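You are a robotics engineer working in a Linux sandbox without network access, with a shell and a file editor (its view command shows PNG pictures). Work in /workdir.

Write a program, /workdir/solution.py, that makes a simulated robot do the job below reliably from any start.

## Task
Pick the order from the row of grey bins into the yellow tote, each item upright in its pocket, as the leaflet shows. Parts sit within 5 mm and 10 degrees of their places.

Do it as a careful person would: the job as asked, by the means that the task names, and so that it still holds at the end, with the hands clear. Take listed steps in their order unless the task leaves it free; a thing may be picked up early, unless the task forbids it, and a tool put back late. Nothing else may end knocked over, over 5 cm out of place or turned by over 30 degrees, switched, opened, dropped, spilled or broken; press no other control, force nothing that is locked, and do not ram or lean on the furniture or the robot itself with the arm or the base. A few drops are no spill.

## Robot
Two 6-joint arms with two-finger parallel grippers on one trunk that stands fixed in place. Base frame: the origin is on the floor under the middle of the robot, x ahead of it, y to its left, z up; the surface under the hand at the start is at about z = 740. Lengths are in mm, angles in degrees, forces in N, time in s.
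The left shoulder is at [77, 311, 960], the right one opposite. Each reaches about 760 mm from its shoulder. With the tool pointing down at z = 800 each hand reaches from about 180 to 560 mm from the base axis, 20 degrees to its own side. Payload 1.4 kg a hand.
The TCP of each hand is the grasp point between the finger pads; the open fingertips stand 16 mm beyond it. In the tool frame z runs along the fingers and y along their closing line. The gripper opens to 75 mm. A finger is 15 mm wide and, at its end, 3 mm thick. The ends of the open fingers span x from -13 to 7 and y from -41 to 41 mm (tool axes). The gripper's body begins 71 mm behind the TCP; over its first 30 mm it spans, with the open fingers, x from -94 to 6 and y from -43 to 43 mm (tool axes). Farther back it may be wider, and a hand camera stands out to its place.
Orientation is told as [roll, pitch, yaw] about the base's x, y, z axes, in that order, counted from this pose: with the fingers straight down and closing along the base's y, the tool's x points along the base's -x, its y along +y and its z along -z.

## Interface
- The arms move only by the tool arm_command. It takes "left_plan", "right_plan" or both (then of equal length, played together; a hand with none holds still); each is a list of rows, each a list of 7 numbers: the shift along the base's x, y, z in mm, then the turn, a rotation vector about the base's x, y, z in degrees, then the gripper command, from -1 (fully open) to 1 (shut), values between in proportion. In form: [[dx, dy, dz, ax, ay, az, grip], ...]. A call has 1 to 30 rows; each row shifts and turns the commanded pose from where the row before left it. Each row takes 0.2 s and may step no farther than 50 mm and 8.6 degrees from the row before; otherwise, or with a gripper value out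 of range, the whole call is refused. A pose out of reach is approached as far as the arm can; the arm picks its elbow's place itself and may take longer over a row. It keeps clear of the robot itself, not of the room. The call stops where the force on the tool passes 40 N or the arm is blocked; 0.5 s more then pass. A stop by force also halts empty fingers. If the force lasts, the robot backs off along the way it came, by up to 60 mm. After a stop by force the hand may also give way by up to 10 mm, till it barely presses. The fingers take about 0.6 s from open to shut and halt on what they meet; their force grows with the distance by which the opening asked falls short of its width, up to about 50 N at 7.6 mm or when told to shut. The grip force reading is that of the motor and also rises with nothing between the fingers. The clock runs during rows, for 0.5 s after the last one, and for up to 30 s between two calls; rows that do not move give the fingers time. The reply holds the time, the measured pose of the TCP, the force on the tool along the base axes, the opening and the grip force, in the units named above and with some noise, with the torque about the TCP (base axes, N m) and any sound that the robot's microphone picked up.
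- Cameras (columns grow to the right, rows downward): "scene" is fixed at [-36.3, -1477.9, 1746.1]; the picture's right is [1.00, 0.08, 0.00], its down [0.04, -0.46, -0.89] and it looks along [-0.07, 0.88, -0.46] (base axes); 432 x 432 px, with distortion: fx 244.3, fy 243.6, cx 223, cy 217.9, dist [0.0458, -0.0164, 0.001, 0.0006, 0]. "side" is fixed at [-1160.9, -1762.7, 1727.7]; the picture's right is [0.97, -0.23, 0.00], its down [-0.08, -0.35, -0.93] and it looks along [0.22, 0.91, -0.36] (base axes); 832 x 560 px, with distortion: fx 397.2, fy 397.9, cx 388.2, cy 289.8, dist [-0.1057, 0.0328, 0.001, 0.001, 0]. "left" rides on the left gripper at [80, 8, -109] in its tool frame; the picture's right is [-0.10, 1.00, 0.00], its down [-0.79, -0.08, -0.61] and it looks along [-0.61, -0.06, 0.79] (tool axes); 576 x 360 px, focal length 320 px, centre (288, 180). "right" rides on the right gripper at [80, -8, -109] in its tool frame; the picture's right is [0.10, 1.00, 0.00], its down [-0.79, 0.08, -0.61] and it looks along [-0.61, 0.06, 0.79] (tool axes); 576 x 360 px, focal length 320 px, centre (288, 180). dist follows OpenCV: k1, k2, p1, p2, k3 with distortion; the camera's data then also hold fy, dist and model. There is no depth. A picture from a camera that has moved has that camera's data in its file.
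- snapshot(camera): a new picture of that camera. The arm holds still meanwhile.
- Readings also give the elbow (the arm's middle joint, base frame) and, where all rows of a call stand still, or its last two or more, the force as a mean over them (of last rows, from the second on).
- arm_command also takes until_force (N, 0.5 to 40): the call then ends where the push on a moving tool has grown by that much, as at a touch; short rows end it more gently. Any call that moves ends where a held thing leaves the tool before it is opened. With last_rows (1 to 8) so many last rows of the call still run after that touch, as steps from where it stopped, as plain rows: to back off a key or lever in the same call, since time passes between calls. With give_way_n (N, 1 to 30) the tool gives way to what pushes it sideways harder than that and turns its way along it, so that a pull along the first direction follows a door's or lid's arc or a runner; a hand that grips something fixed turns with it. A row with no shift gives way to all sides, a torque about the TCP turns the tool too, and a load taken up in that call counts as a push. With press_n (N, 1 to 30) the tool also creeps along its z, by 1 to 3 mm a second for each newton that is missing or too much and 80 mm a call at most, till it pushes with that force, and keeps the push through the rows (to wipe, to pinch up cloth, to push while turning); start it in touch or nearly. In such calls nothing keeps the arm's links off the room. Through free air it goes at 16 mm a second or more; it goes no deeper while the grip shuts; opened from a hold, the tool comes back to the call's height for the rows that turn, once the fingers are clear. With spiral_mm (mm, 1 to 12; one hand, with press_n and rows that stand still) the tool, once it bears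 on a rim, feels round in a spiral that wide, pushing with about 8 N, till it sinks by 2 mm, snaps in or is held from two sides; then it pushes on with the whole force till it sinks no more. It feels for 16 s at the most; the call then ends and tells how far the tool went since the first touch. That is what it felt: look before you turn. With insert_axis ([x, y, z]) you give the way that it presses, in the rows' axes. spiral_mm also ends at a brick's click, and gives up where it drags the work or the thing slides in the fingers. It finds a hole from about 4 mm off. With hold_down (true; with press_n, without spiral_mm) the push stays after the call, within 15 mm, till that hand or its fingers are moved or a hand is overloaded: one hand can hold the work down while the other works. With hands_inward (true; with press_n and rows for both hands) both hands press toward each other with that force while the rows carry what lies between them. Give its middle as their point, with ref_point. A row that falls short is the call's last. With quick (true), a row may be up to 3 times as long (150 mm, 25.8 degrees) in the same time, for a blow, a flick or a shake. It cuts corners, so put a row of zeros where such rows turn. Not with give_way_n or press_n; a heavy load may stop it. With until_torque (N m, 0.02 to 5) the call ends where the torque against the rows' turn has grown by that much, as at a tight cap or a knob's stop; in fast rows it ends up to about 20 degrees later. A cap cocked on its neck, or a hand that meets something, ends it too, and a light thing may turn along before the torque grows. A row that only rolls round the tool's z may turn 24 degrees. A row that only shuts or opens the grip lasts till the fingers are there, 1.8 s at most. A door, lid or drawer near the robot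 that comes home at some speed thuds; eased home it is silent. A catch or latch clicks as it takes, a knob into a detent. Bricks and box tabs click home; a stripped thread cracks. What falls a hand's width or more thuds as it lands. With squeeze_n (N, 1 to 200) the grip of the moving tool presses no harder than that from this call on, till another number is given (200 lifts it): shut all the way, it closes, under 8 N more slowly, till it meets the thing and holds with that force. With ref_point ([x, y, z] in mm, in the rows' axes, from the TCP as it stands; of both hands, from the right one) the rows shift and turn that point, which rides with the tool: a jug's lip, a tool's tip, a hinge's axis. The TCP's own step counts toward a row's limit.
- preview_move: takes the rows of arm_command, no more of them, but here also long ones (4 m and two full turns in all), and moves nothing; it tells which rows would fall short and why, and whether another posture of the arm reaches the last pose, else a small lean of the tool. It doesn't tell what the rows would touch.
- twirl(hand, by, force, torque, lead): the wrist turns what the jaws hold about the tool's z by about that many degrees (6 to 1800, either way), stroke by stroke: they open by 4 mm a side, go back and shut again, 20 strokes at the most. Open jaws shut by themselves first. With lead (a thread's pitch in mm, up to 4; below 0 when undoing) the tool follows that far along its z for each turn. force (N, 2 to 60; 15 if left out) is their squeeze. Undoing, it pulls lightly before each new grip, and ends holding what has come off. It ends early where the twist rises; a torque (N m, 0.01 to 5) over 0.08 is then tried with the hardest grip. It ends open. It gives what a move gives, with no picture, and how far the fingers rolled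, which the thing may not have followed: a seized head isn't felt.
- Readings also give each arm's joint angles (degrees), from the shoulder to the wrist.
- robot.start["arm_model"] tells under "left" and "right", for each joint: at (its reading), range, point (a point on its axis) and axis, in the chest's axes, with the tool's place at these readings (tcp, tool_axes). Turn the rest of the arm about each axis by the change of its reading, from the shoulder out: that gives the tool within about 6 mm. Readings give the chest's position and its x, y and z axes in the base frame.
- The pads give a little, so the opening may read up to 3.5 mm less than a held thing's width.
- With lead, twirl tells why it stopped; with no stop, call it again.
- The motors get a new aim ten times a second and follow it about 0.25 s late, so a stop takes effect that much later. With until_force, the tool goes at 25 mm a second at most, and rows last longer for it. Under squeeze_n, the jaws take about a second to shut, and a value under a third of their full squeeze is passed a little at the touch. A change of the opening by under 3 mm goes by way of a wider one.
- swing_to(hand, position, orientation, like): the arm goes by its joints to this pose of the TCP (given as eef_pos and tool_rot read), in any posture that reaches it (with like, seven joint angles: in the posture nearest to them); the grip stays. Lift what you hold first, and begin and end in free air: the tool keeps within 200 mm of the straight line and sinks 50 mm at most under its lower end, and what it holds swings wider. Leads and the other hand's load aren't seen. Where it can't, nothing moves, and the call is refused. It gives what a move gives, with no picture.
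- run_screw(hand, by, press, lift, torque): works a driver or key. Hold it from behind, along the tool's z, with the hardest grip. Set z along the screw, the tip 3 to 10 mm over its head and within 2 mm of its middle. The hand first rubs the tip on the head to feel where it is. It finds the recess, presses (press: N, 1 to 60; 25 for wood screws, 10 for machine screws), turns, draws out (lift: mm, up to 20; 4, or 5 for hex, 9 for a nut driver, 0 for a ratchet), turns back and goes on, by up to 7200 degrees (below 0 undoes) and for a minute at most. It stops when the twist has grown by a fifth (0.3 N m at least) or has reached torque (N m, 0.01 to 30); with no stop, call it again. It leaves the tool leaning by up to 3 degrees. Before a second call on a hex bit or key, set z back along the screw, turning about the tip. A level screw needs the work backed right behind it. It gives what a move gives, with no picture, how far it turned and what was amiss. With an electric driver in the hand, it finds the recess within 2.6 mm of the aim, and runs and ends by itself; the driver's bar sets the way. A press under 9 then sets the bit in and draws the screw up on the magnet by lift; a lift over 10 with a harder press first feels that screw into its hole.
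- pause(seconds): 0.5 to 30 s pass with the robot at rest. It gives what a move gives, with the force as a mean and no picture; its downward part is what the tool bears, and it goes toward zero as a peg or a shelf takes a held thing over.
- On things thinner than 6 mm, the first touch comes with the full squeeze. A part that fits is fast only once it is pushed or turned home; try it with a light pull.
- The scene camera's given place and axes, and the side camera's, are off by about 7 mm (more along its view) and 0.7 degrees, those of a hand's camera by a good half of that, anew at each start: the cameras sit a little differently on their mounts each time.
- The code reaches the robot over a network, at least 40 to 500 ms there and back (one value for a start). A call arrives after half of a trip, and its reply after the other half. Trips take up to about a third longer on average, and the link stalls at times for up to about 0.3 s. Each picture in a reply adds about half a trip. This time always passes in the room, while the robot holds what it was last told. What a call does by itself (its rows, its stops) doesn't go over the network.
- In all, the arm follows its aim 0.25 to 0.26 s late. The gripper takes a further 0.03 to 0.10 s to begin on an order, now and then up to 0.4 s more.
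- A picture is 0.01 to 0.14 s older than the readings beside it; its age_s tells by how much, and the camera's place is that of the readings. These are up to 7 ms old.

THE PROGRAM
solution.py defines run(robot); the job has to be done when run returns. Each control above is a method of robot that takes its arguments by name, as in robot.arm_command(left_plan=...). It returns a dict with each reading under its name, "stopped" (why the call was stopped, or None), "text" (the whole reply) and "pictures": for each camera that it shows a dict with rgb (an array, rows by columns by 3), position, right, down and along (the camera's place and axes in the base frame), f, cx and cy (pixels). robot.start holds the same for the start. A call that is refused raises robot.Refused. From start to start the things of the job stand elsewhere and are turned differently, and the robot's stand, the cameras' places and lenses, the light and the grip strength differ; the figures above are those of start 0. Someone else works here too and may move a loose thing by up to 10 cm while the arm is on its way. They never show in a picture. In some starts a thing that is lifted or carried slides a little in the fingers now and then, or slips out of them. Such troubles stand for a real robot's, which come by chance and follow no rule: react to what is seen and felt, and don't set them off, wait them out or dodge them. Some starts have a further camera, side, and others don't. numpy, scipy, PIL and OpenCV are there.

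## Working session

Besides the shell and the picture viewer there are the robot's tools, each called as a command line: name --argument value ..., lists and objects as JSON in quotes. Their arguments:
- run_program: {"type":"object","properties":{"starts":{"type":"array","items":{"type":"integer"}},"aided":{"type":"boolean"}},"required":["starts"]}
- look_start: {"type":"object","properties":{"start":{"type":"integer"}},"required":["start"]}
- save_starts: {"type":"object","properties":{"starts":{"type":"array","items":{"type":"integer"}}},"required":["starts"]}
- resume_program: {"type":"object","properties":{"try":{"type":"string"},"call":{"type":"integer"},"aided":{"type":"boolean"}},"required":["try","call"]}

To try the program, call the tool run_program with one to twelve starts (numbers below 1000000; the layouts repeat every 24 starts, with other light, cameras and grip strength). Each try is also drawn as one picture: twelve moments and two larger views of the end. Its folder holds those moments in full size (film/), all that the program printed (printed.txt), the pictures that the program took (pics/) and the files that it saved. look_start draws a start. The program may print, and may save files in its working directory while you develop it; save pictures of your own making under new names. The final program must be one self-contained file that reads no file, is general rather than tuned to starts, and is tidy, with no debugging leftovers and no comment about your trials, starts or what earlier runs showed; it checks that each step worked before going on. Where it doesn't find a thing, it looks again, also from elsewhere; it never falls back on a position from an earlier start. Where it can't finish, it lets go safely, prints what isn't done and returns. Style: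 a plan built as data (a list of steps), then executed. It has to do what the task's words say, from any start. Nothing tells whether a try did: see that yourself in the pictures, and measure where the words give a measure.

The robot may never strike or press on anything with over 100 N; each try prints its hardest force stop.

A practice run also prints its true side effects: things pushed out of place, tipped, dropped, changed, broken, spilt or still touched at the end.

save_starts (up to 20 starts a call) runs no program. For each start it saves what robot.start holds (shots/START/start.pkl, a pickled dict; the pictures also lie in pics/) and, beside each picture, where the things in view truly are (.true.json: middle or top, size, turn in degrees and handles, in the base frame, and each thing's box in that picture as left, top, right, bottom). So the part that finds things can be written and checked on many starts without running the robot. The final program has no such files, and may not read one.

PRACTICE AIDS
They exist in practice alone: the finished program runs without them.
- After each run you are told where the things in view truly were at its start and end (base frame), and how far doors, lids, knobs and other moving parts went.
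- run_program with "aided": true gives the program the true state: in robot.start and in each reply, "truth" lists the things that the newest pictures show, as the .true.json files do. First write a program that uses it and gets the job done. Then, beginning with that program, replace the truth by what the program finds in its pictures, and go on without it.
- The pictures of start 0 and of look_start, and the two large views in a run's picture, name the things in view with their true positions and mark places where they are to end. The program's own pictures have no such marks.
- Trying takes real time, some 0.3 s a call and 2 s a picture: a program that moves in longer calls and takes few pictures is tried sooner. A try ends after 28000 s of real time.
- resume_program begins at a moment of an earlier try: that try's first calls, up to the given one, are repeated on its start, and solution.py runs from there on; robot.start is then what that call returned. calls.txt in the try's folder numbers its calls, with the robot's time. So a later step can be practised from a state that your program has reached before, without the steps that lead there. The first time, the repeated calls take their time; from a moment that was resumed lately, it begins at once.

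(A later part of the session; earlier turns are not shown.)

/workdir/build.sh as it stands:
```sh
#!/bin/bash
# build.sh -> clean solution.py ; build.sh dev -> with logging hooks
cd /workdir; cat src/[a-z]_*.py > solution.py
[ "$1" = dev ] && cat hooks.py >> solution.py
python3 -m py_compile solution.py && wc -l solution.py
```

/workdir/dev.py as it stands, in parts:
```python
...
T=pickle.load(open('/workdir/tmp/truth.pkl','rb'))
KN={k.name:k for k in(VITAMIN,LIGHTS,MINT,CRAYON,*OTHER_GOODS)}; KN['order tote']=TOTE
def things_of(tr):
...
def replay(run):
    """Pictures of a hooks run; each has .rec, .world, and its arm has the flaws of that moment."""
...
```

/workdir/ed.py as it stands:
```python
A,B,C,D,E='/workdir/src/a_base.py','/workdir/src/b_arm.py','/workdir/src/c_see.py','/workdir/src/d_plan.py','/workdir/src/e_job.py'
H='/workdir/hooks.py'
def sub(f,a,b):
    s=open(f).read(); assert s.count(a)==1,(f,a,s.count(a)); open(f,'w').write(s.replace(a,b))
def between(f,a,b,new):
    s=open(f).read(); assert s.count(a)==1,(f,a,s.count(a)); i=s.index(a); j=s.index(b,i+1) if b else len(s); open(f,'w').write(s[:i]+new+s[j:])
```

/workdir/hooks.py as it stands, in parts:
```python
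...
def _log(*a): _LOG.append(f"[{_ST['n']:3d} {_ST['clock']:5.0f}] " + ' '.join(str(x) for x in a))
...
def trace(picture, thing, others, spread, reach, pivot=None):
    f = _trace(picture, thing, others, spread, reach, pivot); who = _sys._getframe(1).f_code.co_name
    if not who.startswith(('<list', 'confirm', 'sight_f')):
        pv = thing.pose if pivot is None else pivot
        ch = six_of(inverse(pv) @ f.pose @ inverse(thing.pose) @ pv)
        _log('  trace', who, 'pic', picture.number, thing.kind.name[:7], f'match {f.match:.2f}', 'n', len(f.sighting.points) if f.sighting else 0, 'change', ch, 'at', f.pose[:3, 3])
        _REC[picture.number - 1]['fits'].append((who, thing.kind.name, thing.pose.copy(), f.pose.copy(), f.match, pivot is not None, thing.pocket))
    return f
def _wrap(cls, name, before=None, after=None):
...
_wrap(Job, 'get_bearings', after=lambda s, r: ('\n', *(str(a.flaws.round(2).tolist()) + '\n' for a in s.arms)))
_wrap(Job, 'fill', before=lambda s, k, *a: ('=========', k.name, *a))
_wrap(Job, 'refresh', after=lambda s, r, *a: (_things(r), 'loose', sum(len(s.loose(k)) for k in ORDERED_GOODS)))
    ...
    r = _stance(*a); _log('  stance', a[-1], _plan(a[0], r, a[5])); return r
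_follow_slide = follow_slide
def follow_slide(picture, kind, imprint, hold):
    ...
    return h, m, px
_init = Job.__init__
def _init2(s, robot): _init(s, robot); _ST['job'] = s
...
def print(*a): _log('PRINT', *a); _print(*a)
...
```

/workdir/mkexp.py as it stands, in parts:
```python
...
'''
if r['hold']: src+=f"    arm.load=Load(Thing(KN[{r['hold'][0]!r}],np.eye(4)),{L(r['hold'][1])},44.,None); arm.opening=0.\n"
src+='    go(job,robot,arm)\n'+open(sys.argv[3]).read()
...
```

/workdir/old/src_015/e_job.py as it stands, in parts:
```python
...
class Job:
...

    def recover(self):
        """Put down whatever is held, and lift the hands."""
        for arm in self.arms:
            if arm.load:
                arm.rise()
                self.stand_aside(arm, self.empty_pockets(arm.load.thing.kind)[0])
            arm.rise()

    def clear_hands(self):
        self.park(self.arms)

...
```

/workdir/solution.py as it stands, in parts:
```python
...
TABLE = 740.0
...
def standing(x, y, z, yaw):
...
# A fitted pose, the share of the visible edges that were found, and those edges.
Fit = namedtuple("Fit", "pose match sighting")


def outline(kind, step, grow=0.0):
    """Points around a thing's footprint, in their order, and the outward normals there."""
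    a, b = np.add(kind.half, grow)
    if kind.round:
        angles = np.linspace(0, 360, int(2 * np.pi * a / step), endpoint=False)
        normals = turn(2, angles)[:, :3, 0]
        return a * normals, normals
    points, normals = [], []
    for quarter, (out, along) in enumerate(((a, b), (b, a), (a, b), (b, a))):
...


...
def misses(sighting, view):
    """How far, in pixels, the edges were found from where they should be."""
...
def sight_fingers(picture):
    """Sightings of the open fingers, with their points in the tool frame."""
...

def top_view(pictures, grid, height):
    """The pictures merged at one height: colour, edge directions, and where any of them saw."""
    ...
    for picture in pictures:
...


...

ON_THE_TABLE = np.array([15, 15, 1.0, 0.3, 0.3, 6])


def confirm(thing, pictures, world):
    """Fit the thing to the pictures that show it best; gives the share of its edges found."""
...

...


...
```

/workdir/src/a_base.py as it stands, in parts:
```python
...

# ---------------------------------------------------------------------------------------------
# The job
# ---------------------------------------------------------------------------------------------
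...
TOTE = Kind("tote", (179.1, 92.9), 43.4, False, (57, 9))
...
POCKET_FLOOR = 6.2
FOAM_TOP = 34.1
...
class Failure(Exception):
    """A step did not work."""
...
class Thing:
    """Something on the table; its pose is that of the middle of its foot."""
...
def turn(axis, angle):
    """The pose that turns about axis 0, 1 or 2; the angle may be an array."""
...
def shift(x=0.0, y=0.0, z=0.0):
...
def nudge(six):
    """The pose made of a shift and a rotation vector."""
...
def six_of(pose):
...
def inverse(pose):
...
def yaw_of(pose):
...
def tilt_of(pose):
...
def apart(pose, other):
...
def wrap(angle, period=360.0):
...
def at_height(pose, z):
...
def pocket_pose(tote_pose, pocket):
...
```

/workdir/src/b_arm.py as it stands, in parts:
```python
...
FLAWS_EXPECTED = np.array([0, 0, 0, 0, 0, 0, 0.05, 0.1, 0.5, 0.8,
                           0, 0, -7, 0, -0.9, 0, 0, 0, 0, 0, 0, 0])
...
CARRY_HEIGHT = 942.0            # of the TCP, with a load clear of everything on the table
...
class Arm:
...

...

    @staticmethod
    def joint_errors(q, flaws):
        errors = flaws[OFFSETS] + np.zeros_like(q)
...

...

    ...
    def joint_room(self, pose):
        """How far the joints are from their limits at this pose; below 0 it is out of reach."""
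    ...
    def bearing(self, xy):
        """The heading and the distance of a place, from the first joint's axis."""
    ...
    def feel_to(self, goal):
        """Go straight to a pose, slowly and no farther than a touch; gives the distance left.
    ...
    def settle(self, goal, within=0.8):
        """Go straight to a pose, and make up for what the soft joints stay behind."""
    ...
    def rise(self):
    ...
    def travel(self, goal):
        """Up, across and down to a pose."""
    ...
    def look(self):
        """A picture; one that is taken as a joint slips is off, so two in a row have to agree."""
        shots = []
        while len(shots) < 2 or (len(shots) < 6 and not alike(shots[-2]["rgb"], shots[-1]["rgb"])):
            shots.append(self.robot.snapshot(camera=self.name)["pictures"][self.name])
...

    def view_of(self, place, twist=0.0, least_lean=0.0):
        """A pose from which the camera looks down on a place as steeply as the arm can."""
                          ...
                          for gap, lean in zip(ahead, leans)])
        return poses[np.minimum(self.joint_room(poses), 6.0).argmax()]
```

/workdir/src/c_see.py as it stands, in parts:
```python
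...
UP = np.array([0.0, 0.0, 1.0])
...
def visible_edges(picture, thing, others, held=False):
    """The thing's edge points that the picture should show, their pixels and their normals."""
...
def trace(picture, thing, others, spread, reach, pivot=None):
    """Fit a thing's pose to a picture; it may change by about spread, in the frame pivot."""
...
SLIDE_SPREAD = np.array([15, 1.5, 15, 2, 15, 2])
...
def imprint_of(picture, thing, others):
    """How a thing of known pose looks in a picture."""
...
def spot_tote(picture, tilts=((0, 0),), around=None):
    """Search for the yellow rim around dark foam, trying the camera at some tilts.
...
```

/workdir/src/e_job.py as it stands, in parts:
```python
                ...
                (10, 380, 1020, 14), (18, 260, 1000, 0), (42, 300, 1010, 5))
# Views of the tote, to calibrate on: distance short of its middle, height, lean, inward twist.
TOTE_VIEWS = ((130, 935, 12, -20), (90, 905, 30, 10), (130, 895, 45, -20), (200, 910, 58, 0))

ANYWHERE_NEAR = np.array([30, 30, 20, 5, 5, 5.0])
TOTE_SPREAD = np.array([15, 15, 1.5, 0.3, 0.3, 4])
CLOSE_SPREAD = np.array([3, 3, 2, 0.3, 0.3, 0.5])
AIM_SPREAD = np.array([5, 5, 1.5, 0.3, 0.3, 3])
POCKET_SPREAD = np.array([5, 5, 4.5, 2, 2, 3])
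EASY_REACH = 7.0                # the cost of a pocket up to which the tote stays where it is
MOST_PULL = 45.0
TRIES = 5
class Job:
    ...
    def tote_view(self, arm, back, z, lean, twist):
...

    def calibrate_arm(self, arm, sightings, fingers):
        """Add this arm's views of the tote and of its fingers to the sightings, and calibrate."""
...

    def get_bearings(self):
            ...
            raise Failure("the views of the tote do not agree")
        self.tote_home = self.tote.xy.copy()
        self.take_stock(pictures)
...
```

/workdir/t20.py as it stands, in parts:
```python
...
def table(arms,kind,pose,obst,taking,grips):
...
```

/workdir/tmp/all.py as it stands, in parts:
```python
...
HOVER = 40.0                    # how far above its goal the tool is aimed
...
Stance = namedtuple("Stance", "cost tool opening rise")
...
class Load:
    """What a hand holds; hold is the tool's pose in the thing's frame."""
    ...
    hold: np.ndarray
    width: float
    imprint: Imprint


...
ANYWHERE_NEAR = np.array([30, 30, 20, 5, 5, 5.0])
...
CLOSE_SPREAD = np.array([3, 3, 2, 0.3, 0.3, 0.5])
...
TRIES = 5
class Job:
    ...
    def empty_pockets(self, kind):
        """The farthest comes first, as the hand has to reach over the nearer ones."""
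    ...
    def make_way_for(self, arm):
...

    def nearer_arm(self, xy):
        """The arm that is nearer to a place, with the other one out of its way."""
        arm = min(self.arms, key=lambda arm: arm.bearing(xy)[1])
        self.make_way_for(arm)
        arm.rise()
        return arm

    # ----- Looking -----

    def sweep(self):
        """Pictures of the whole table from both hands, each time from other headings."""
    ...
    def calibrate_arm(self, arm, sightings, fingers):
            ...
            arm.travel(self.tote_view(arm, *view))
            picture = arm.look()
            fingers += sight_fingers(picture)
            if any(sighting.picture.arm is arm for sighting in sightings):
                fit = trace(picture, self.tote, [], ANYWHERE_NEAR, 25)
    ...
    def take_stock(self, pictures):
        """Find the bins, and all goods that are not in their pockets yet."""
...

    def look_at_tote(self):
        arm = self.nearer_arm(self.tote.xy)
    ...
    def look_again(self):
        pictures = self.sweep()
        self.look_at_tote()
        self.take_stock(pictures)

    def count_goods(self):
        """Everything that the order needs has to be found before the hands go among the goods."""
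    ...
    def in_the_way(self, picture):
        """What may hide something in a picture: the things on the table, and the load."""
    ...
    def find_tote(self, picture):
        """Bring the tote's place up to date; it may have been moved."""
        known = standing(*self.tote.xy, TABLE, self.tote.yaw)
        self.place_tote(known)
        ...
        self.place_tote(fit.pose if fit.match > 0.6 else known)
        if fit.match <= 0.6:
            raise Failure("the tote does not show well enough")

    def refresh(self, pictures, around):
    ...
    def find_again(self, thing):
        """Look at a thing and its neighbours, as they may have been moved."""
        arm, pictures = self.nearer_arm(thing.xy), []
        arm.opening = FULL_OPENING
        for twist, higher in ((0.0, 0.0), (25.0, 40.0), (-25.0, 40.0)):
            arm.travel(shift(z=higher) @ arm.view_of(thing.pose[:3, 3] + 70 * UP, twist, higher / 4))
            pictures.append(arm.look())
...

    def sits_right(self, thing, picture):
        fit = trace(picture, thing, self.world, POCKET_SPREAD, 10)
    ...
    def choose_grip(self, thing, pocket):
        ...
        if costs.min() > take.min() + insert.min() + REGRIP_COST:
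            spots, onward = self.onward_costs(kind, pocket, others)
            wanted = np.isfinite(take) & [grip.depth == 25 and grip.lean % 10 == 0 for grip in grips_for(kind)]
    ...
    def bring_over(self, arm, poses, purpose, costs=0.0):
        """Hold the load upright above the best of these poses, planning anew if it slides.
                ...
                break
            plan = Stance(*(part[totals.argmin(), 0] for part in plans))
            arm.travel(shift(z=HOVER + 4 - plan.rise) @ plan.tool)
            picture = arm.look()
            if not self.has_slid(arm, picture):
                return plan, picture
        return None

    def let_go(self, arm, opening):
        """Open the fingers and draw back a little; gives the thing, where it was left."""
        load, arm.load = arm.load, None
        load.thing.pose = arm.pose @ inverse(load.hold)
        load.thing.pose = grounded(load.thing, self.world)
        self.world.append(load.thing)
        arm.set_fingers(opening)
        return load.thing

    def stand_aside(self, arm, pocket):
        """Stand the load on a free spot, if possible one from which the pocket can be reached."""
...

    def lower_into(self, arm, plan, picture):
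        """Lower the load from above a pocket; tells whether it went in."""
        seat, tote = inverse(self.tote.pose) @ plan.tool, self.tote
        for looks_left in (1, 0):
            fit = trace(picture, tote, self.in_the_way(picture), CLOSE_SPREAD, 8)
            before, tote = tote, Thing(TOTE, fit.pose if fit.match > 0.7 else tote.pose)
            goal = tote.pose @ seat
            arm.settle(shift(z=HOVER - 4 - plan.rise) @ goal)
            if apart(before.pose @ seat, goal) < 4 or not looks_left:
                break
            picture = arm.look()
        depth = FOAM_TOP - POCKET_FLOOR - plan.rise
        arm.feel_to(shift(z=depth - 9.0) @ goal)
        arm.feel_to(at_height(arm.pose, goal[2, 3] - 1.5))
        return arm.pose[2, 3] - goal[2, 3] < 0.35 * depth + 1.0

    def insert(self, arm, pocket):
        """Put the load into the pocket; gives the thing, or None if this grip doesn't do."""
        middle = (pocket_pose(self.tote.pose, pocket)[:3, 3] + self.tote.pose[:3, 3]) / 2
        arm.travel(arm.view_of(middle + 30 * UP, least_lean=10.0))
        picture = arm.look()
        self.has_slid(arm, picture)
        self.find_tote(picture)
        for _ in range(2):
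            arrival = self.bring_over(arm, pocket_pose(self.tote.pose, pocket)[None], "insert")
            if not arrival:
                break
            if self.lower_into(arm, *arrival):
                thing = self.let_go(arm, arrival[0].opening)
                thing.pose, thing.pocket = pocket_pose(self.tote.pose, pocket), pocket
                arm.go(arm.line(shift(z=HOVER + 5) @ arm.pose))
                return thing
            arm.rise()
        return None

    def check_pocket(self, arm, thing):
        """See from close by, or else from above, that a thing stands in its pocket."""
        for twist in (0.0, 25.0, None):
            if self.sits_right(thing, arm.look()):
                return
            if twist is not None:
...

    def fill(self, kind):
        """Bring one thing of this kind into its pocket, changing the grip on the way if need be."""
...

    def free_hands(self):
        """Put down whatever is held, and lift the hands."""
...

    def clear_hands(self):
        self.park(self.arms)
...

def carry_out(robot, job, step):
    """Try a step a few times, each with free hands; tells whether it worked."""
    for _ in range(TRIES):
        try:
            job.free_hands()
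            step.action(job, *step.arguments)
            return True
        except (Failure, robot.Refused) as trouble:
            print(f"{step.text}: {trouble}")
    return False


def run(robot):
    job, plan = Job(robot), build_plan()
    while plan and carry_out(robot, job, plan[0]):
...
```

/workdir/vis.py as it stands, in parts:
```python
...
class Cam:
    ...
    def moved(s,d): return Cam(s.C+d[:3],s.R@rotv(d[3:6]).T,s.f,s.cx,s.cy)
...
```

```bash
cd /workdir && python3 - <<'EOF'
from ed import *
# ---- held thing by silhouette
between(C,'''# ---------------------------------------------------------------------------------------------
# Following a thing that slides''','''# ---------------------------------------------------------------------------------------------
# Finding things in views''','''SLIDE_SPREAD = np.array([12, 1.5, 12, 1.5, 12, 2])


def trace_held(picture, thing, others):
    """Fit a thing in the fingers, which may have sunk and turned between them."""
    def fit_from(pose):
        return trace(picture, Thing(thing.kind, pose), others, SLIDE_SPREAD, 14, tool)

    tool = picture.tool
    fit = fit_from(thing.pose)
    if fit.match > 0.7:
        return fit
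    starts = [shift(z=-sunk) @ tool @ turn(1, angle) @ inverse(tool) @ thing.pose
              for sunk in (0, 12, 24) for angle in (-20, -10, 0, 10, 20)]
    slid = fit_from(max(map(fit_from, starts), key=lambda fit: fit.match).pose)
    return slid if slid.match > max(fit.match + 0.15, 0.5) else fit


''')
sub(D,'''    width: float
    imprint: Imprint
''','''    width: float
''')
between(E,'''    @staticmethod
    def has_slid''','    def sits_right','''    def has_slid(self, arm, picture):
        """Bring the hold up to date; tells whether the load has slid in the fingers."""
        load, tool = arm.load, picture.tool
        known = tool @ inverse(load.hold)
        fit = trace_held(picture, Thing(load.thing.kind, known), self.world)
        change = six_of(inverse(known) @ fit.pose)
        slid = np.linalg.norm(change[:3]) > 7 or np.linalg.norm(change[3:]) > 6
        if fit.match < 0.5:
            return False
        load.hold = inverse(known @ nudge(change if slid else change / 2)) @ tool
        return slid

''')
sub(E,'''        picture = arm.look()
        arm.load = Load(thing, hold, width, imprint_of(picture, Thing(kind, picture.tool @ inverse(hold)), others))
''','''        arm.load = Load(thing, hold, width)
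''')
between(E,'''            plan = Stance(*(part[totals.argmin(), 0] for part in plans))''','    def let_go','''            plan = Stance(*(part[totals.argmin(), 0] for part in plans))
            target = plan.tool @ inverse(load.hold)
            arm.travel(at_height(plan.tool, CARRY_HEIGHT))
            if self.has_slid(arm, arm.look()):
                continue
            left = arm.feel_to(shift(z=HOVER + 4 - plan.rise) @ target @ load.hold)
            picture = arm.look()
            if self.has_slid(arm, picture):
                continue
            if left > 10:
                raise Failure(f"the {load.thing.kind.name} met something on its way down")
            return plan._replace(tool=target @ load.hold), picture
        return None

''')
sub(E,'''        arm.rise()
        self.has_slid(arm, arm.look())
        spots, onward''','''        spots, onward''')
between(E,'    def lower_into','    def fill','''    def lower_into(self, arm, plan, picture):
        """Lower the load from above a pocket; tells whether it went in."""
        seat, tote = inverse(self.tote.pose) @ plan.tool, self.tote
        for looks_left in (1, 0):
            fit = trace(picture, tote, self.in_the_way(picture), CLOSE_SPREAD, 8)
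            if fit.sighting and fit.match < 0.4 and fit.sighting.expected > 50:
                return False
            before, tote = tote, Thing(TOTE, fit.pose if fit.match > 0.7 else tote.pose)
            goal = tote.pose @ seat
            arm.settle(shift(z=HOVER - 4 - plan.rise) @ goal)
            if apart(before.pose @ seat, goal) < 4 or not looks_left:
                break
            picture = arm.look()
        depth = FOAM_TOP - POCKET_FLOOR - plan.rise
        arm.feel_to(shift(z=depth - 9.0) @ goal)
        arm.feel_to(at_height(arm.pose, goal[2, 3] - 1.5))
        return arm.pose[2, 3] - goal[2, 3] < 0.35 * depth + 1.0

    def insert(self, arm, pocket):
        """Put the load into the pocket; gives the thing, or None if this grip doesn't do."""
        for tries_left in (1, 0):
            arrival = self.bring_over(arm, pocket_pose(self.tote.pose, pocket)[None], "insert")
            if not arrival:
                break
            if self.lower_into(arm, *arrival):
                thing = self.let_go(arm, arrival[0].opening)
                thing.pose, thing.pocket = pocket_pose(self.tote.pose, pocket), pocket
                return thing
            if tries_left:
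                self.look_at_tote(arm)
        return None

    def check_pocket(self, arm, thing):
        """See from above that a thing stands in its pocket."""
        if self.sits_right(thing, self.look_at_tote(arm)):
            return
        for twist in (25.0, -25.0):
            arm.travel(arm.view_of(thing.pose[:3, 3] + 70 * UP, twist, 10.0))
            if self.sits_right(thing, arm.look()):
                return
        self.world.remove(thing)
        raise Failure(f"the {thing.kind.name} does not stand in its pocket")

''')
sub(E,'''if fit.sighting and fit.match < 0.4 and fit.sighting.expected > 50:''','''if fit.match < 0.4 and len(visible_edges(picture, tote, self.in_the_way(picture))[0]) > 50:''')
between(E,'    def look_at_tote','    def count_goods','''    def look_at_tote(self, arm):
        """Bring the tote's place up to date, as it may have been moved; gives the picture."""
        self.make_way_for(arm)
        arm.rise()
        arm.opening = 0.0
        for twist, higher in ((0.0, 0.0), (25.0, 40.0), (-25.0, 40.0)):
            arm.travel(shift(z=higher) @ arm.view_of(self.tote.pose[:3, 3] + 30 * UP, twist, 10.0))
            picture = arm.look()
            if self.find_tote(picture):
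                return picture
        raise Failure("the tote does not show well enough")

    def look_again(self):
        pictures = self.sweep()
        self.look_at_tote(self.nearer_arm(self.tote.xy))
        self.take_stock(pictures)

''')
sub(E,'''        """Bring the tote's place up to date; it may have been moved."""
        known''','''        """Fit the tote to a picture; tells whether it shows well enough for that."""
        known''')
sub(E,'''        if fit.match <= 0.6:
            raise Failure("the tote does not show well enough")
''','''        return fit.match > 0.6
''')
between(E,'    def nearer_arm','    # ----- Looking','''    def nearer_arm(self, xy):
        return min(self.arms, key=lambda arm: arm.bearing(xy)[1])

''')
sub(E,'''        arm, pictures = self.nearer_arm(thing.xy), []
        arm.opening''','''        arm, pictures = self.nearer_arm(thing.xy), []
        self.make_way_for(arm)
        arm.rise()
        arm.opening''')
sub(E,'''            self.look_at_tote()

    # ----- Handling''','''            self.look_at_tote(self.nearer_arm(self.tote.xy))

    # ----- Handling''')
between(E,'    def free_hands','    def clear_hands','''    def recover(self):
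        """After some trouble, put down whatever is held and see how things stand now."""
        for arm in self.arms:
            if arm.load:
                self.stand_aside(arm, self.empty_pockets(arm.load.thing.kind)[0])
            arm.rise()
        if self.world:
            self.look_again()

''')
between(E,'def carry_out','def run','''def carry_out(robot, job, step):
    """Try a step a few times; tells whether it worked."""
    for attempt in range(TRIES):
        try:
            if attempt:
                job.recover()
            step.action(job, *step.arguments)
            return True
        except (Failure, robot.Refused) as trouble:
            print(f"{step.text}: {trouble}")
    return False


''')
sub(B,'len(shots) < 6 and','len(shots) < 10 and')
sub(B,'''        return poses[np.minimum(self.joint_room(poses), 6.0).argmax()]''','''        return poses[np.minimum(self.joint_room(poses), 10.0).argmax()]''')
between(H,'_follow_slide = follow_slide','_init = Job','''_trace_held = trace_held
def trace_held(picture, thing, others):
    f = _trace_held(picture, thing, others); c = six_of(inverse(thing.pose) @ f.pose)
    _log('  SLID' if np.linalg.norm(c[:3]) > 7 or np.linalg.norm(c[3:]) > 6 else '  held', 'pic', picture.number, f'match {f.match:.2f} tilt {tilt_of(thing.pose):.0f}', c)
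    _REC[picture.number - 1]['fits'].append(('check_load', thing.kind.name, thing.pose, f.pose, f.match, True, None))
    return f
''')
sub(H,"('<list', 'confirm', 'sight_f')","('<list', 'confirm', 'sight_f', 'fit_from')")
EOF
sed -i 's/,44.,None); arm.opening/,44.); arm.opening/' mkexp.py
cat > t49.py <<'EOF'
from dev import *
# first sighting of the tote from sweep pictures
for run in sys.argv[1:]:
    g=replay(run); s=int(run.split('start')[1]); ty=[t for t in T[s] if t['name']=='order tote'][0]
    for a in g.arms.values(): a.flaws=FLAWS_EXPECTED.copy()
    out=[]
    for n in range(1,13):
        p=g(n); sc,pose=spot_tote(p)
        if sc<0.15: continue
        tilts=[(r,q) for r in range(-6,7,3) for q in range(-6,10,3)]; t0=time.time()
        sc2,pose=spot_tote(p,tilts,pose[:2,3])
        fs=[trace(p,Thing(TOTE,pose@turn(2,f)),[],ANYWHERE_NEAR,10) for f in (0,180)]; fs.sort(key=lambda f:-f.match)
        out.append(f"{n}:{sc:.2f} {fs[0].match:.2f}/{fs[1].match:.2f} n{len(fs[0].sighting.points) if fs[0].sighting else 0}{'' if abs(wrap(yaw_of(fs[0].pose)-ty['yaw']))<15 else ' WRONG'}")
    print(run,' | '.join(out))
EOF
time python3 t49.py 016_start8 016_start17 016_start5 016_start4 015_start10 015_start21 015_start0
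```

```text
016_start8 1:0.17 0.00/0.00 n0 WRONG | 2:0.35 0.98/0.80 n181 | 3:0.29 0.86/0.64 n182 | 4:0.52 0.99/0.80 n281 | 5:0.15 0.32/0.31 n66 WRONG | 6:0.51 0.97/0.84 n305 | 8:0.31 0.99/0.77 n145 | 9:0.40 0.92/0.72 n129 | 10:0.54 0.97/0.66 n298 | 12:0.44 0.97/0.84 n272
016_start17 2:0.30 0.96/0.74 n135 | 3:0.34 0.87/0.75 n138 | 4:0.54 0.95/0.74 n297 | 6:0.44 0.70/0.67 n142 WRONG | 8:0.37 0.97/0.74 n177 | 9:0.40 0.92/0.74 n188 | 10:0.51 0.98/0.82 n299 | 11:0.16 0.58/0.55 n42 WRONG | 12:0.23 0.90/0.79 n304
016_start5 3:0.24 1.00/0.82 n218 | 4:0.25 1.00/0.77 n403 | 5:0.23 0.99/0.80 n207 | 6:0.21 1.00/0.78 n290 | 7:0.17 0.92/0.92 n23 WRONG | 8:0.25 0.99/0.71 n164 | 9:0.36 0.97/0.80 n270 | 10:0.50 0.99/0.77 n388 | 11:0.27 0.81/0.69 n121 | 12:0.48 0.72/0.65 n206
016_start4 3:0.30 0.64/0.58 n90 | 4:0.46 0.99/0.76 n328 | 5:0.48 0.80/0.52 n244 WRONG | 6:0.26 0.99/0.77 n201 | 8:0.19 0.98/0.74 n97 | 9:0.40 0.99/0.75 n282 | 10:0.47 0.44/0.43 n180 | 11:0.40 0.99/0.83 n234 | 12:0.43 0.71/0.70 n179 WRONG
015_start10 2:0.22 0.99/0.72 n140 | 3:0.31 0.92/0.81 n268 | 4:0.28 0.99/0.77 n416 | 5:0.23 0.93/0.77 n172 | 6:0.26 0.94/0.80 n359 | 8:0.19 0.62/0.62 n58 | 9:0.41 0.99/0.79 n212 | 10:0.61 0.99/0.76 n399 | 11:0.32 0.87/0.78 n174 | 12:0.26 0.99/0.78 n242
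015_start21 1:0.15 0.81/0.73 n34 | 2:0.27 0.68/0.65 n115 | 3:0.25 0.75/0.56 n223 WRONG | 4:0.27 0.98/0.78 n424 | 6:0.24 0.64/0.56 n176 | 9:0.22 0.92/0.79 n186 | 10:0.31 0.99/0.81 n402 | 11:0.26 0.89/0.77 n116 | 12:0.30 0.72/0.68 n123 WRONG
015_start0 1:0.17 0.81/0.74 n42 WRONG | 2:0.26 0.63/0.57 n101 WRONG | 3:0.36 0.96/0.72 n287 | 4:0.43 0.99/0.74 n390 | 5:0.27 0.95/0.81 n90 | 6:0.37 0.69/0.65 n208 | 8:0.18 0.73/0.71 n30 WRONG | 9:0.34 0.97/0.81 n198 | 10:0.44 0.99/0.80 n365 | 11:0.25 0.70/0.61 n74 | 12:0.33 0.97/0.79 n206
real	1m1.749s
user	1m0.170s
sys	0m0.240s
```

```bash
cd /workdir && python3 - <<'EOF'
from ed import *
sub(C,'''def top_view(pictures''','''def search_tote(picture):
    """Fit the tote, either way round, to a picture whose camera may be some degrees off."""
    score, pose = spot_tote(picture)
    if score < 0.15:
        return Fit(None, 0.0, None)
    _, pose = spot_tote(picture, [(roll, pitch) for roll in range(-6, 7, 3) for pitch in range(-6, 10, 3)], pose[:2, 3])
    return best_of(trace(picture, Thing(TOTE, pose @ turn(2, flip)), [], ANYWHERE_NEAR, 10) for flip in (0, 180))


def top_view(pictures''')
sub(C,'''def outline(kind, step''','''# How far a thing may be from where it is believed to be, as shifts and turns.
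ANYWHERE_NEAR = np.array([30, 30, 20, 5, 5, 5.0])
ON_THE_TABLE = np.array([15, 15, 1.0, 0.3, 0.3, 6])
IN_THE_FINGERS = np.array([12, 1.5, 12, 1.5, 12, 2])
IN_A_POCKET = np.array([5, 5, 4.5, 2, 2, 3])
AS_AIMED = np.array([5, 5, 1.5, 0.3, 0.3, 3])
CLOSE_BY = np.array([3, 3, 2, 0.3, 0.3, 0.5])


def best_of(fits):
    return max(fits, key=lambda fit: fit.match)


def outline(kind, step''')
sub(C,'''"pose match sighting")


''','''"pose match sighting")

''')
sub(C,'''SLIDE_SPREAD = np.array([12, 1.5, 12, 1.5, 12, 2])


''','')
sub(C,'others, SLIDE_SPREAD, 14','others, IN_THE_FINGERS, 14')
sub(C,'fit_from(max(map(fit_from, starts), key=lambda fit: fit.match).pose)','fit_from(best_of(map(fit_from, starts)).pose)')
sub(C,'''ON_THE_TABLE = np.array([15, 15, 1.0, 0.3, 0.3, 6])


def confirm''','def confirm')
between(E,'ANYWHERE_NEAR = np','EASY_REACH =','')
s=open(E).read().replace('TOTE_SPREAD','ON_THE_TABLE').replace('CLOSE_SPREAD','CLOSE_BY').replace('AIM_SPREAD','AS_AIMED').replace('POCKET_SPREAD','IN_A_POCKET'); open(E,'w').write(s)
sub(E,'''                fit = max(fit, trace(picture, self.tote, self.in_the_way(picture), ON_THE_TABLE, 15),
                          key=lambda fit: fit.match)
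''','''                fit = best_of([fit, trace(picture, self.tote, self.in_the_way(picture), ON_THE_TABLE, 15)])
''')
between(E,'# Views of the tote, to calibrate','\nEASY_REACH','''# Views of the tote, to calibrate on: the fingers' opening, the distance short of its middle,
# height, lean, inward twist.
TOTE_VIEWS = ((75, 130, 935, 12, -20), (75, 90, 905, 30, 10), (0, 130, 895, 45, -20), (0, 200, 910, 58, 0))
''')
between(E,'    def calibrate_arm','        self.tote_home = self','''    def calibrate_on(self, pictures, fingers):
        """Calibrate on those of the pictures that show the tote and agree about it."""
        fits = [trace(picture, self.tote, [], ANYWHERE_NEAR, 25) for picture in pictures]
        sightings = [fit.sighting for fit in fits if fit.match > 0.75 and len(fit.sighting.points) > 60]
        while all(sum(sighting.picture.arm is arm for sighting in sightings) > len(pictures) / 10 for arm in self.arms):
            calibrate(self.arms, self.tote, sightings, fingers)
            errors = [np.median(abs(misses(sighting, inverse(sighting.picture.camera) @ self.tote.pose)))
                      for sighting in sightings]
            if max(errors) < 1.5:
                return
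            del sightings[np.argmax(errors)]
        raise Failure("the views of the tote do not agree")

    def get_bearings(self):
        """Find the tote, calibrate both arms on it, and find what else stands on the table."""
        pictures = self.sweep()
        fits = [fit for fit in map(search_tote, pictures) if fit.match > 0.88]
        fits.sort(key=lambda fit: len(fit.sighting.points))
        best = list({fit.sighting.picture.arm: fit for fit in fits}.values())
        if len(best) < 2 or abs(wrap(yaw_of(best[0].pose) - yaw_of(best[1].pose))) > 20:
            raise Failure("the tote does not show well enough")
        self.tote = Thing(TOTE, standing(*fits[-1].pose[:2, 3], TABLE, yaw_of(fits[-1].pose)))
        fingers = [sighting for arm in self.arms for sighting in sight_fingers(arm.first_picture)]
        calibrate(self.arms, self.tote, [fit.sighting for fit in best], fingers)
        self.calibrate_on(pictures, fingers)
        close_ups = []
        for arm in reversed(self.arms):
            self.make_way_for(arm)
            for arm.opening, *view in TOTE_VIEWS:
                arm.travel(self.tote_view(arm, *view))
                close_ups.append(arm.look())
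                fingers += sight_fingers(close_ups[-1]) if arm.opening else []
        self.calibrate_on(pictures + close_ups, fingers)
''')
sub(H,"'fit_from')","'fit_from', '<gen')")
sub(H,"_wrap(Job, 'fill'","""_calibrate = calibrate
def calibrate(arms, tote, sightings, fingers):
    _calibrate(arms, tote, sightings, fingers)
    _log('calibrate', len(fingers), ' '.join(f"{s.picture.number}:{np.median(abs(misses(s, inverse(s.picture.camera) @ tote.pose))):.1f}" for s in sightings), tote.xy)
_wrap(Job, 'fill'""")
EOF
sed -i 's/for arm.opening, \*view in TOTE_VIEWS:/for opening, *view in TOTE_VIEWS:\n                arm.opening = opening/; s/if arm.opening else \[\]/if opening else []/' src/e_job.py; ./build.sh dev; python3 -m pyflakes solution.py 2>/dev/null | head
```

```text
1728 solution.py
```

run_program --starts '[5,8,17,1]' --aided true

```text
start 5: the program ran to its end; ended at 1166 s after 781 calls; force stops 0; side effects: none; picture: runs/021_start5/film.png
truly, at the start (base frame, mm): order tote middle [597.0, -34.0, 762.0], turned -82.0 degrees; mint tin middle [338.0, -61.0, 787.0], turned -97.0 degrees; mint tin middle [415.0, -136.0, 787.0], turned 138.0 degrees; vitamin jar middle [389.0, 280.0, 787.0], turned -89.0 degrees; crayon box middle [386.0, -503.0, 786.0], turned 69.0 degrees; crayon box middle [515.0, -273.0, 786.0], turned 145.0 degrees; vitamin jar middle [321.0, 285.0, 787.0], turned -97.0 degrees; vitamin jar middle [525.0, 446.0, 783.0], turned -145.0 degrees; mint tin middle [407.0, -60.0, 787.0], turned -41.0 degrees; fairy light box middle [533.0, 237.0, 785.0], turned -173.0 degrees; fairy light box middle [339.0, 96.0, 789.0], turned 160.0 degrees; liquorice tin middle [339.0, -147.0, 787.0], turned -136.0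 degrees; zinc jar middle [326.0, 370.0, 787.0], turned -74.0 degrees; third pick bin middle [373.0, -101.0, 772.0], turned -89.0 degrees; fourth pick bin middle [378.0, -350.0, 772.0], turned -90.0 degrees; first pick bin middle [358.0, 327.0, 772.0], turned -94.0 degrees
truly, at the end (base frame, mm): order tote middle [597.0, -34.0, 762.0], turned -82.0 degrees; mint tin middle [535.0, 99.0, 789.0], turned -132.0 degrees; mint tin middle [638.0, -27.0, 789.0], turned 132.0 degrees; vitamin jar middle [554.0, -37.0, 789.0], turned -137.0 degrees; crayon box middle [562.0, -97.0, 806.0], turned -83.0 degrees; crayon box middle [573.0, -176.0, 792.0], turned 98.0 degrees; vitamin jar middle [619.0, 109.0, 789.0], turned -93.0 degrees; vitamin jar middle [629.0, 42.0, 789.0], turned -163.0 degrees; mint tin middle [545.0, 29.0, 789.0], turned -70.0 degrees; fairy light box middle [648.0, -94.0, 791.0], turned 98.0 degrees; fairy light box middle [675.0, -161.0, 793.0], turned -172.0 degrees; zinc jar middle [326.0, 370.0, 787.0], turned -74.0 degrees; chalk box middle [411.0, -395.0, 786.0], turned -86.0 degrees; fourth pick bin middle [378.0, -350.0, 772.0], turned -90.0 degrees; first pick bin middle [358.0, 327.0, 772.0], turned -94.0 degrees; liquorice tin middle [339.0, -147.0, 787.0], turned -136.0 degrees
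put crayon box 2 into its pocket: the crayon box does not stand in its pocket
put crayon box 2 into its pocket: no crayon box is to be seen
put crayon box 2 into its pocket: no crayon box is to be seen
put crayon box 2 into its pocket: no crayon box is to be seen
put crayon box 2 into its pocket: no crayon box is to be seen
Not done: put crayon box 2 into its pocket

start 8: the program ran to its end; ended at 1028 s after 555 calls; force stops 0; side effects: none; picture: runs/021_start8/film.png
truly, at the start (base frame, mm): order tote middle [714.0, 25.0, 762.0], turned -84.0 degrees; mint tin middle [415.0, -10.0, 787.0], turned -88.0 degrees; mint tin middle [481.0, -110.0, 787.0], turned -126.0 degrees; vitamin jar middle [508.0, 438.0, 787.0], turned -59.0 degrees; crayon box middle [415.0, -379.0, 790.0], turned -92.0 degrees; crayon box middle [651.0, -296.0, 786.0], turned -9.0 degrees; vitamin jar middle [453.0, 338.0, 787.0], turned 123.0 degrees; vitamin jar middle [679.0, 361.0, 783.0], turned 78.0 degrees; mint tin middle [486.0, -25.0, 787.0], turned -43.0 degrees; fairy light box middle [492.0, 198.0, 789.0], turned 75.0 degrees; fairy light box middle [443.0, 111.0, 789.0], turned -97.0 degrees; liquorice tin middle [414.0, -110.0, 787.0], turned -138.0 degrees; third pick bin middle [450.0, -65.0, 772.0], turned -91.0 degrees; zinc jar middle [428.0, 425.0, 787.0], turned -69.0 degrees; fourth pick bin middle [460.0, -325.0, 772.0], turned -95.0 degrees; chalk box middle [489.0, -372.0, 786.0], turned -91.0 degrees
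truly, at the end (base frame, mm): order tote middle [681.0, 24.0, 762.0], turned -84.0 degrees; mint tin middle [723.0, 29.0, 789.0], turned -80.0 degrees; mint tin middle [631.0, 88.0, 789.0], turned -165.0 degrees; vitamin jar middle [639.0, 19.0, 789.0], turned -49.0 degrees; crayon box middle [653.0, -118.0, 792.0], turned -84.0 degrees; crayon box middle [645.0, -48.0, 792.0], turned -84.0 degrees; vitamin jar middle [715.0, 97.0, 789.0], turned 67.0 degrees; vitamin jar middle [708.0, 166.0, 789.0], turned 5.0 degrees; mint tin middle [622.0, 156.0, 789.0], turned -57.0 degrees; fairy light box middle [730.0, -40.0, 791.0], turned 96.0 degrees; fairy light box middle [737.0, -107.0, 791.0], turned -84.0 degrees; zinc jar middle [428.0, 425.0, 787.0], turned -69.0 degrees; chalk box middle [489.0, -372.0, 786.0], turned -91.0 degrees; first pick bin middle [463.0, 384.0, 772.0], turned -89.0 degrees; fourth pick bin middle [460.0, -325.0, 772.0], turned -95.0 degrees; liquorice tin middle [414.0, -110.0, 787.0], turned -138.0 degrees

start 17: the program ran to its end; ended at 952 s after 558 calls; force stops 0; side effects: none; picture: runs/021_start17/film.png
truly, at the start (base frame, mm): order tote middle [715.0, -27.0, 762.0], turned -90.0 degrees; mint tin middle [741.0, -264.0, 783.0], turned 152.0 degrees; mint tin middle [490.0, -158.0, 787.0], turned -124.0 degrees; vitamin jar middle [726.0, 371.0, 783.0], turned 128.0 degrees; crayon box middle [488.0, -304.0, 790.0], turned -146.0 degrees; crayon box middle [563.0, -497.0, 786.0], turned -42.0 degrees; vitamin jar middle [458.0, 305.0, 787.0], turned -12.0 degrees; vitamin jar middle [594.0, 259.0, 783.0], turned 66.0 degrees; mint tin middle [418.0, -83.0, 787.0], turned -158.0 degrees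; fairy light box middle [382.0, 49.0, 785.0], turned -4.0 degrees; fairy light box middle [443.0, 64.0, 789.0], turned -90.0 degrees; zinc jar middle [425.0, 395.0, 787.0], turned -68.0 degrees; first pick bin middle [461.0, 355.0, 772.0], turned -89.0 degrees; chalk box middle [508.0, -376.0, 786.0], turned -82.0 degrees; fourth pick bin middle [473.0, -333.0, 772.0], turned -86.0 degrees; liquorice tin middle [422.0, -160.0, 787.0], turned -137.0 degrees
truly, at the end (base frame, mm): order tote middle [676.0, -27.0, 762.0], turned -90.0 degrees; mint tin middle [718.0, -26.0, 789.0], turned 159.0 degrees; mint tin middle [632.0, 111.0, 789.0], turned -120.0 degrees; vitamin jar middle [718.0, 42.0, 789.0], turned 107.0 degrees; crayon box middle [632.0, -94.0, 792.0], turned -89.0 degrees; crayon box middle [633.0, -166.0, 792.0], turned -90.0 degrees; vitamin jar middle [632.0, -26.0, 789.0], turned -57.0 degrees; vitamin jar middle [718.0, 113.0, 789.0], turned 79.0 degrees; mint tin middle [633.0, 43.0, 789.0], turned 179.0 degrees; fairy light box middle [718.0, -94.0, 791.0], turned 0.0 degrees; fairy light box middle [718.0, -163.0, 791.0], turned -90.0 degrees; zinc jar middle [425.0, 395.0, 787.0], turned -68.0 degrees; first pick bin middle [461.0, 355.0, 772.0], turned -89.0 degrees; chalk box middle [508.0, -376.0, 786.0], turned -82.0 degrees; fourth pick bin middle [473.0, -333.0, 772.0], turned -86.0 degrees; liquorice tin middle [422.0, -160.0, 787.0], turned -137.0 degrees
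put vitamin jar 1 into its pocket: the vitamin jar slipped out of the fingers

start 1: the program ran to its end; ended at 539 s after 397 calls; force stops 0; side effects: none; picture: runs/021_start1/film.png
truly, at the start (base frame, mm): order tote middle [667.0, 143.0, 762.0], turned -89.0 degrees; mint tin middle [432.0, 58.0, 787.0], turned -100.0 degrees; mint tin middle [673.0, -179.0, 783.0], turned -41.0 degrees; vitamin jar middle [457.0, 464.0, 787.0], turned -33.0 degrees; crayon box middle [431.0, -133.0, 790.0], turned 146.0 degrees; crayon box middle [361.0, -330.0, 786.0], turned 176.0 degrees; vitamin jar middle [466.0, 567.0, 787.0], turned -31.0 degrees; vitamin jar middle [710.0, 453.0, 783.0], turned 122.0 degrees; mint tin middle [501.0, 54.0, 787.0], turned -45.0 degrees; fairy light box middle [413.0, 347.0, 789.0], turned -168.0 degrees; fairy light box middle [368.0, 260.0, 789.0], turned 48.0 degrees; zinc jar middle [386.0, 549.0, 787.0], turned -51.0 degrees; chalk box middle [461.0, -245.0, 786.0], turned -86.0 degrees; fourth pick bin middle [428.0, -200.0, 772.0], turned -90.0 degrees; first pick bin middle [432.0, 521.0, 772.0], turned -71.0 degrees; second pick bin middle [402.0, 292.0, 772.0], turned -88.0 degrees
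truly, at the end (base frame, mm): order tote middle [648.0, 143.0, 762.0], turned -89.0 degrees; mint tin middle [432.0, 58.0, 787.0], turned -100.0 degrees; mint tin middle [673.0, -179.0, 783.0], turned -41.0 degrees; vitamin jar middle [686.0, 282.0, 789.0], turned -144.0 degrees; crayon box middle [431.0, -133.0, 790.0], turned 146.0 degrees; crayon box middle [361.0, -330.0, 786.0], turned 176.0 degrees; vitamin jar middle [604.0, 142.0, 789.0], turned -56.0 degrees; vitamin jar middle [688.0, 214.0, 789.0], turned 104.0 degrees; mint tin middle [501.0, 54.0, 787.0], turned -45.0 degrees; fairy light box middle [413.0, 347.0, 789.0], turned -168.0 degrees; fairy light box middle [368.0, 260.0, 789.0], turned 48.0 degrees; zinc jar middle [386.0, 549.0, 787.0], turned -51.0 degrees; first pick bin middle [432.0, 521.0, 772.0], turned -71.0 degrees; second pick bin middle [402.0, 292.0, 772.0], turned -88.0 degrees; bulb box middle [436.0, 250.0, 783.0], turned -87.0 degrees; chalk box middle [461.0, -245.0, 786.0], turned -86.0 degrees
put fairy light box 1 into its pocket: there is no way to bring the fairy light box into its pocket
put fairy light box 1 into its pocket: there is no way to bring the fairy light box into its pocket
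put fairy light box 1 into its pocket: there is no way to bring the fairy light box into its pocket
put fairy light box 1 into its pocket: there is no way to bring the fairy light box into its pocket
put fairy light box 1 into its pocket: there is no way to bring the fairy light box into its pocket
Not done: put fairy light box 1 into its pocket
Not done: put fairy light box 2 into its pocket
Not done: put mint tin 1 into its pocket
Not done: put mint tin 2 into its pocket
Not done: put mint tin 3 into its pocket
Not done: put crayon box 1 into its pocket
Not done: put crayon box 2 into its pocket
```

```bash
cd /workdir && python3 judge.py 021 | cut -c1-150; grep -n "=====" runs/021_start5/log.txt | cut -c1-60
```

```text
== 021_start1 [397   539] end cpu 77.2301062 in 3 asides 0 shots 4 short 5 stops 1
   [196   328] PRINT put fairy light box 1 into its pocket: there is no way to bring the fairy light box into its pocket
   [247   382] PRINT put fairy light box 1 into its pocket: there is no way to bring the fairy light box into its pocket
   [295   434] PRINT put fairy light box 1 into its pocket: there is no way to bring the fairy light box into its pocket
   [346   485] PRINT put fairy light box 1 into its pocket: there is no way to bring the fairy light box into its pocket
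   [396   536] PRINT put fairy light box 1 into its pocket: there is no way to bring the fairy light box into its pocket
   [397   539] PRINT Not done: put fairy light box 1 into its pocket
   [397   539] PRINT Not done: put fairy light box 2 into its pocket
   [397   539] PRINT Not done: put mint tin 1 into its pocket
   [397   539] PRINT Not done: put mint tin 2 into its pocket
   [397   539] PRINT Not done: put mint tin 3 into its pocket
   [397   539] PRINT Not done: put crayon box 1 into its pocket
   [397   539] PRINT Not done: put crayon box 2 into its pocket
   moved: pic 21 call 101  order tote [648.0, 143.0, 762.0] -89.0 tilt 0
== 021_start5 [781  1166] end cpu 153.880811 in 10 asides 1 shots 3 short 9 stops 9
   [449   756] PRINT put crayon box 2 into its pocket: the crayon box does not stand in its pocket
   [532   845] PRINT put crayon box 2 into its pocket: no crayon box is to be seen
   [615   947] PRINT put crayon box 2 into its pocket: no crayon box is to be seen
   [697  1048] PRINT put crayon box 2 into its pocket: no crayon box is to be seen
   [780  1148] PRINT put crayon box 2 into its pocket: no crayon box is to be seen
   [781  1166] PRINT Not done: put crayon box 2 into its pocket
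   moved: pic 43 call 209  fairy light box [675.0, -161.0, 793.0] -172.0 tilt 55
   moved: pic 50 call 245  fairy light box [358.0, 138.0, 789.0] 136.0 tilt 0
   moved: pic 80 call 443  crayon box [562.0, -97.0, 806.0] -83.0 tilt 23
== 021_start8 [555  1027] end cpu 49.0644369 in 10 asides 2 shots 3 short 8 stops 10
   moved: pic 21 call 104  order tote [693.0, 25.0, 762.0] -83.0 tilt 0
   moved: pic 22 call 131  order tote [685.0, 24.0, 762.0] -84.0 tilt 0
   moved: pic 23 call 156  order tote [681.0, 24.0, 762.0] -84.0 tilt 0
   moved: pic 50 call 326  fairy light box [475.0, 179.0, 789.0] 120.0 tilt 0
   moved: pic 79 call 525  crayon box [447.0, -45.0, 790.0] -46.0 tilt 0
== 021_start17 [558   952] end cpu 57.0776192 in 10 asides 0 shots 4 short 8 stops 9
   [167   325] PRINT put vitamin jar 1 into its pocket: the vitamin jar slipped out of the fingers
   moved: pic 21 call 104  order tote [698.0, -27.0, 762.0] -90.0 tilt 0
   moved: pic 22 call 128  order tote [680.0, -26.0, 762.0] -90.0 tilt 0
   moved: pic 23 call 153  order tote [676.0, -27.0, 762.0] -90.0 tilt 0
   moved: pic 26 call 170  vitamin jar [744.0, 362.0, 783.0] 125.0 tilt 0
42:[ 76    92] fill ========= vitamin jar
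65:[107   154] fill ========= vitamin jar
88:[140   210] fill ========= vitamin jar
111:[167   256] fill ========= fairy light box
141:[215   331] fill ========= fairy light box
179:[273   423] fill ========= mint tin
202:[303   469] fill ========= mint tin
225:[338   523] fill ========= mint tin
247:[373   587] fill ========= crayon box
270:[404   638] fill ========= crayon box
301:[491   795] fill ========= crayon box
308:[574   896] fill ========= crayon box
314:[656   998] fill ========= crayon box
320:[738  1098] fill ========= crayon box
```

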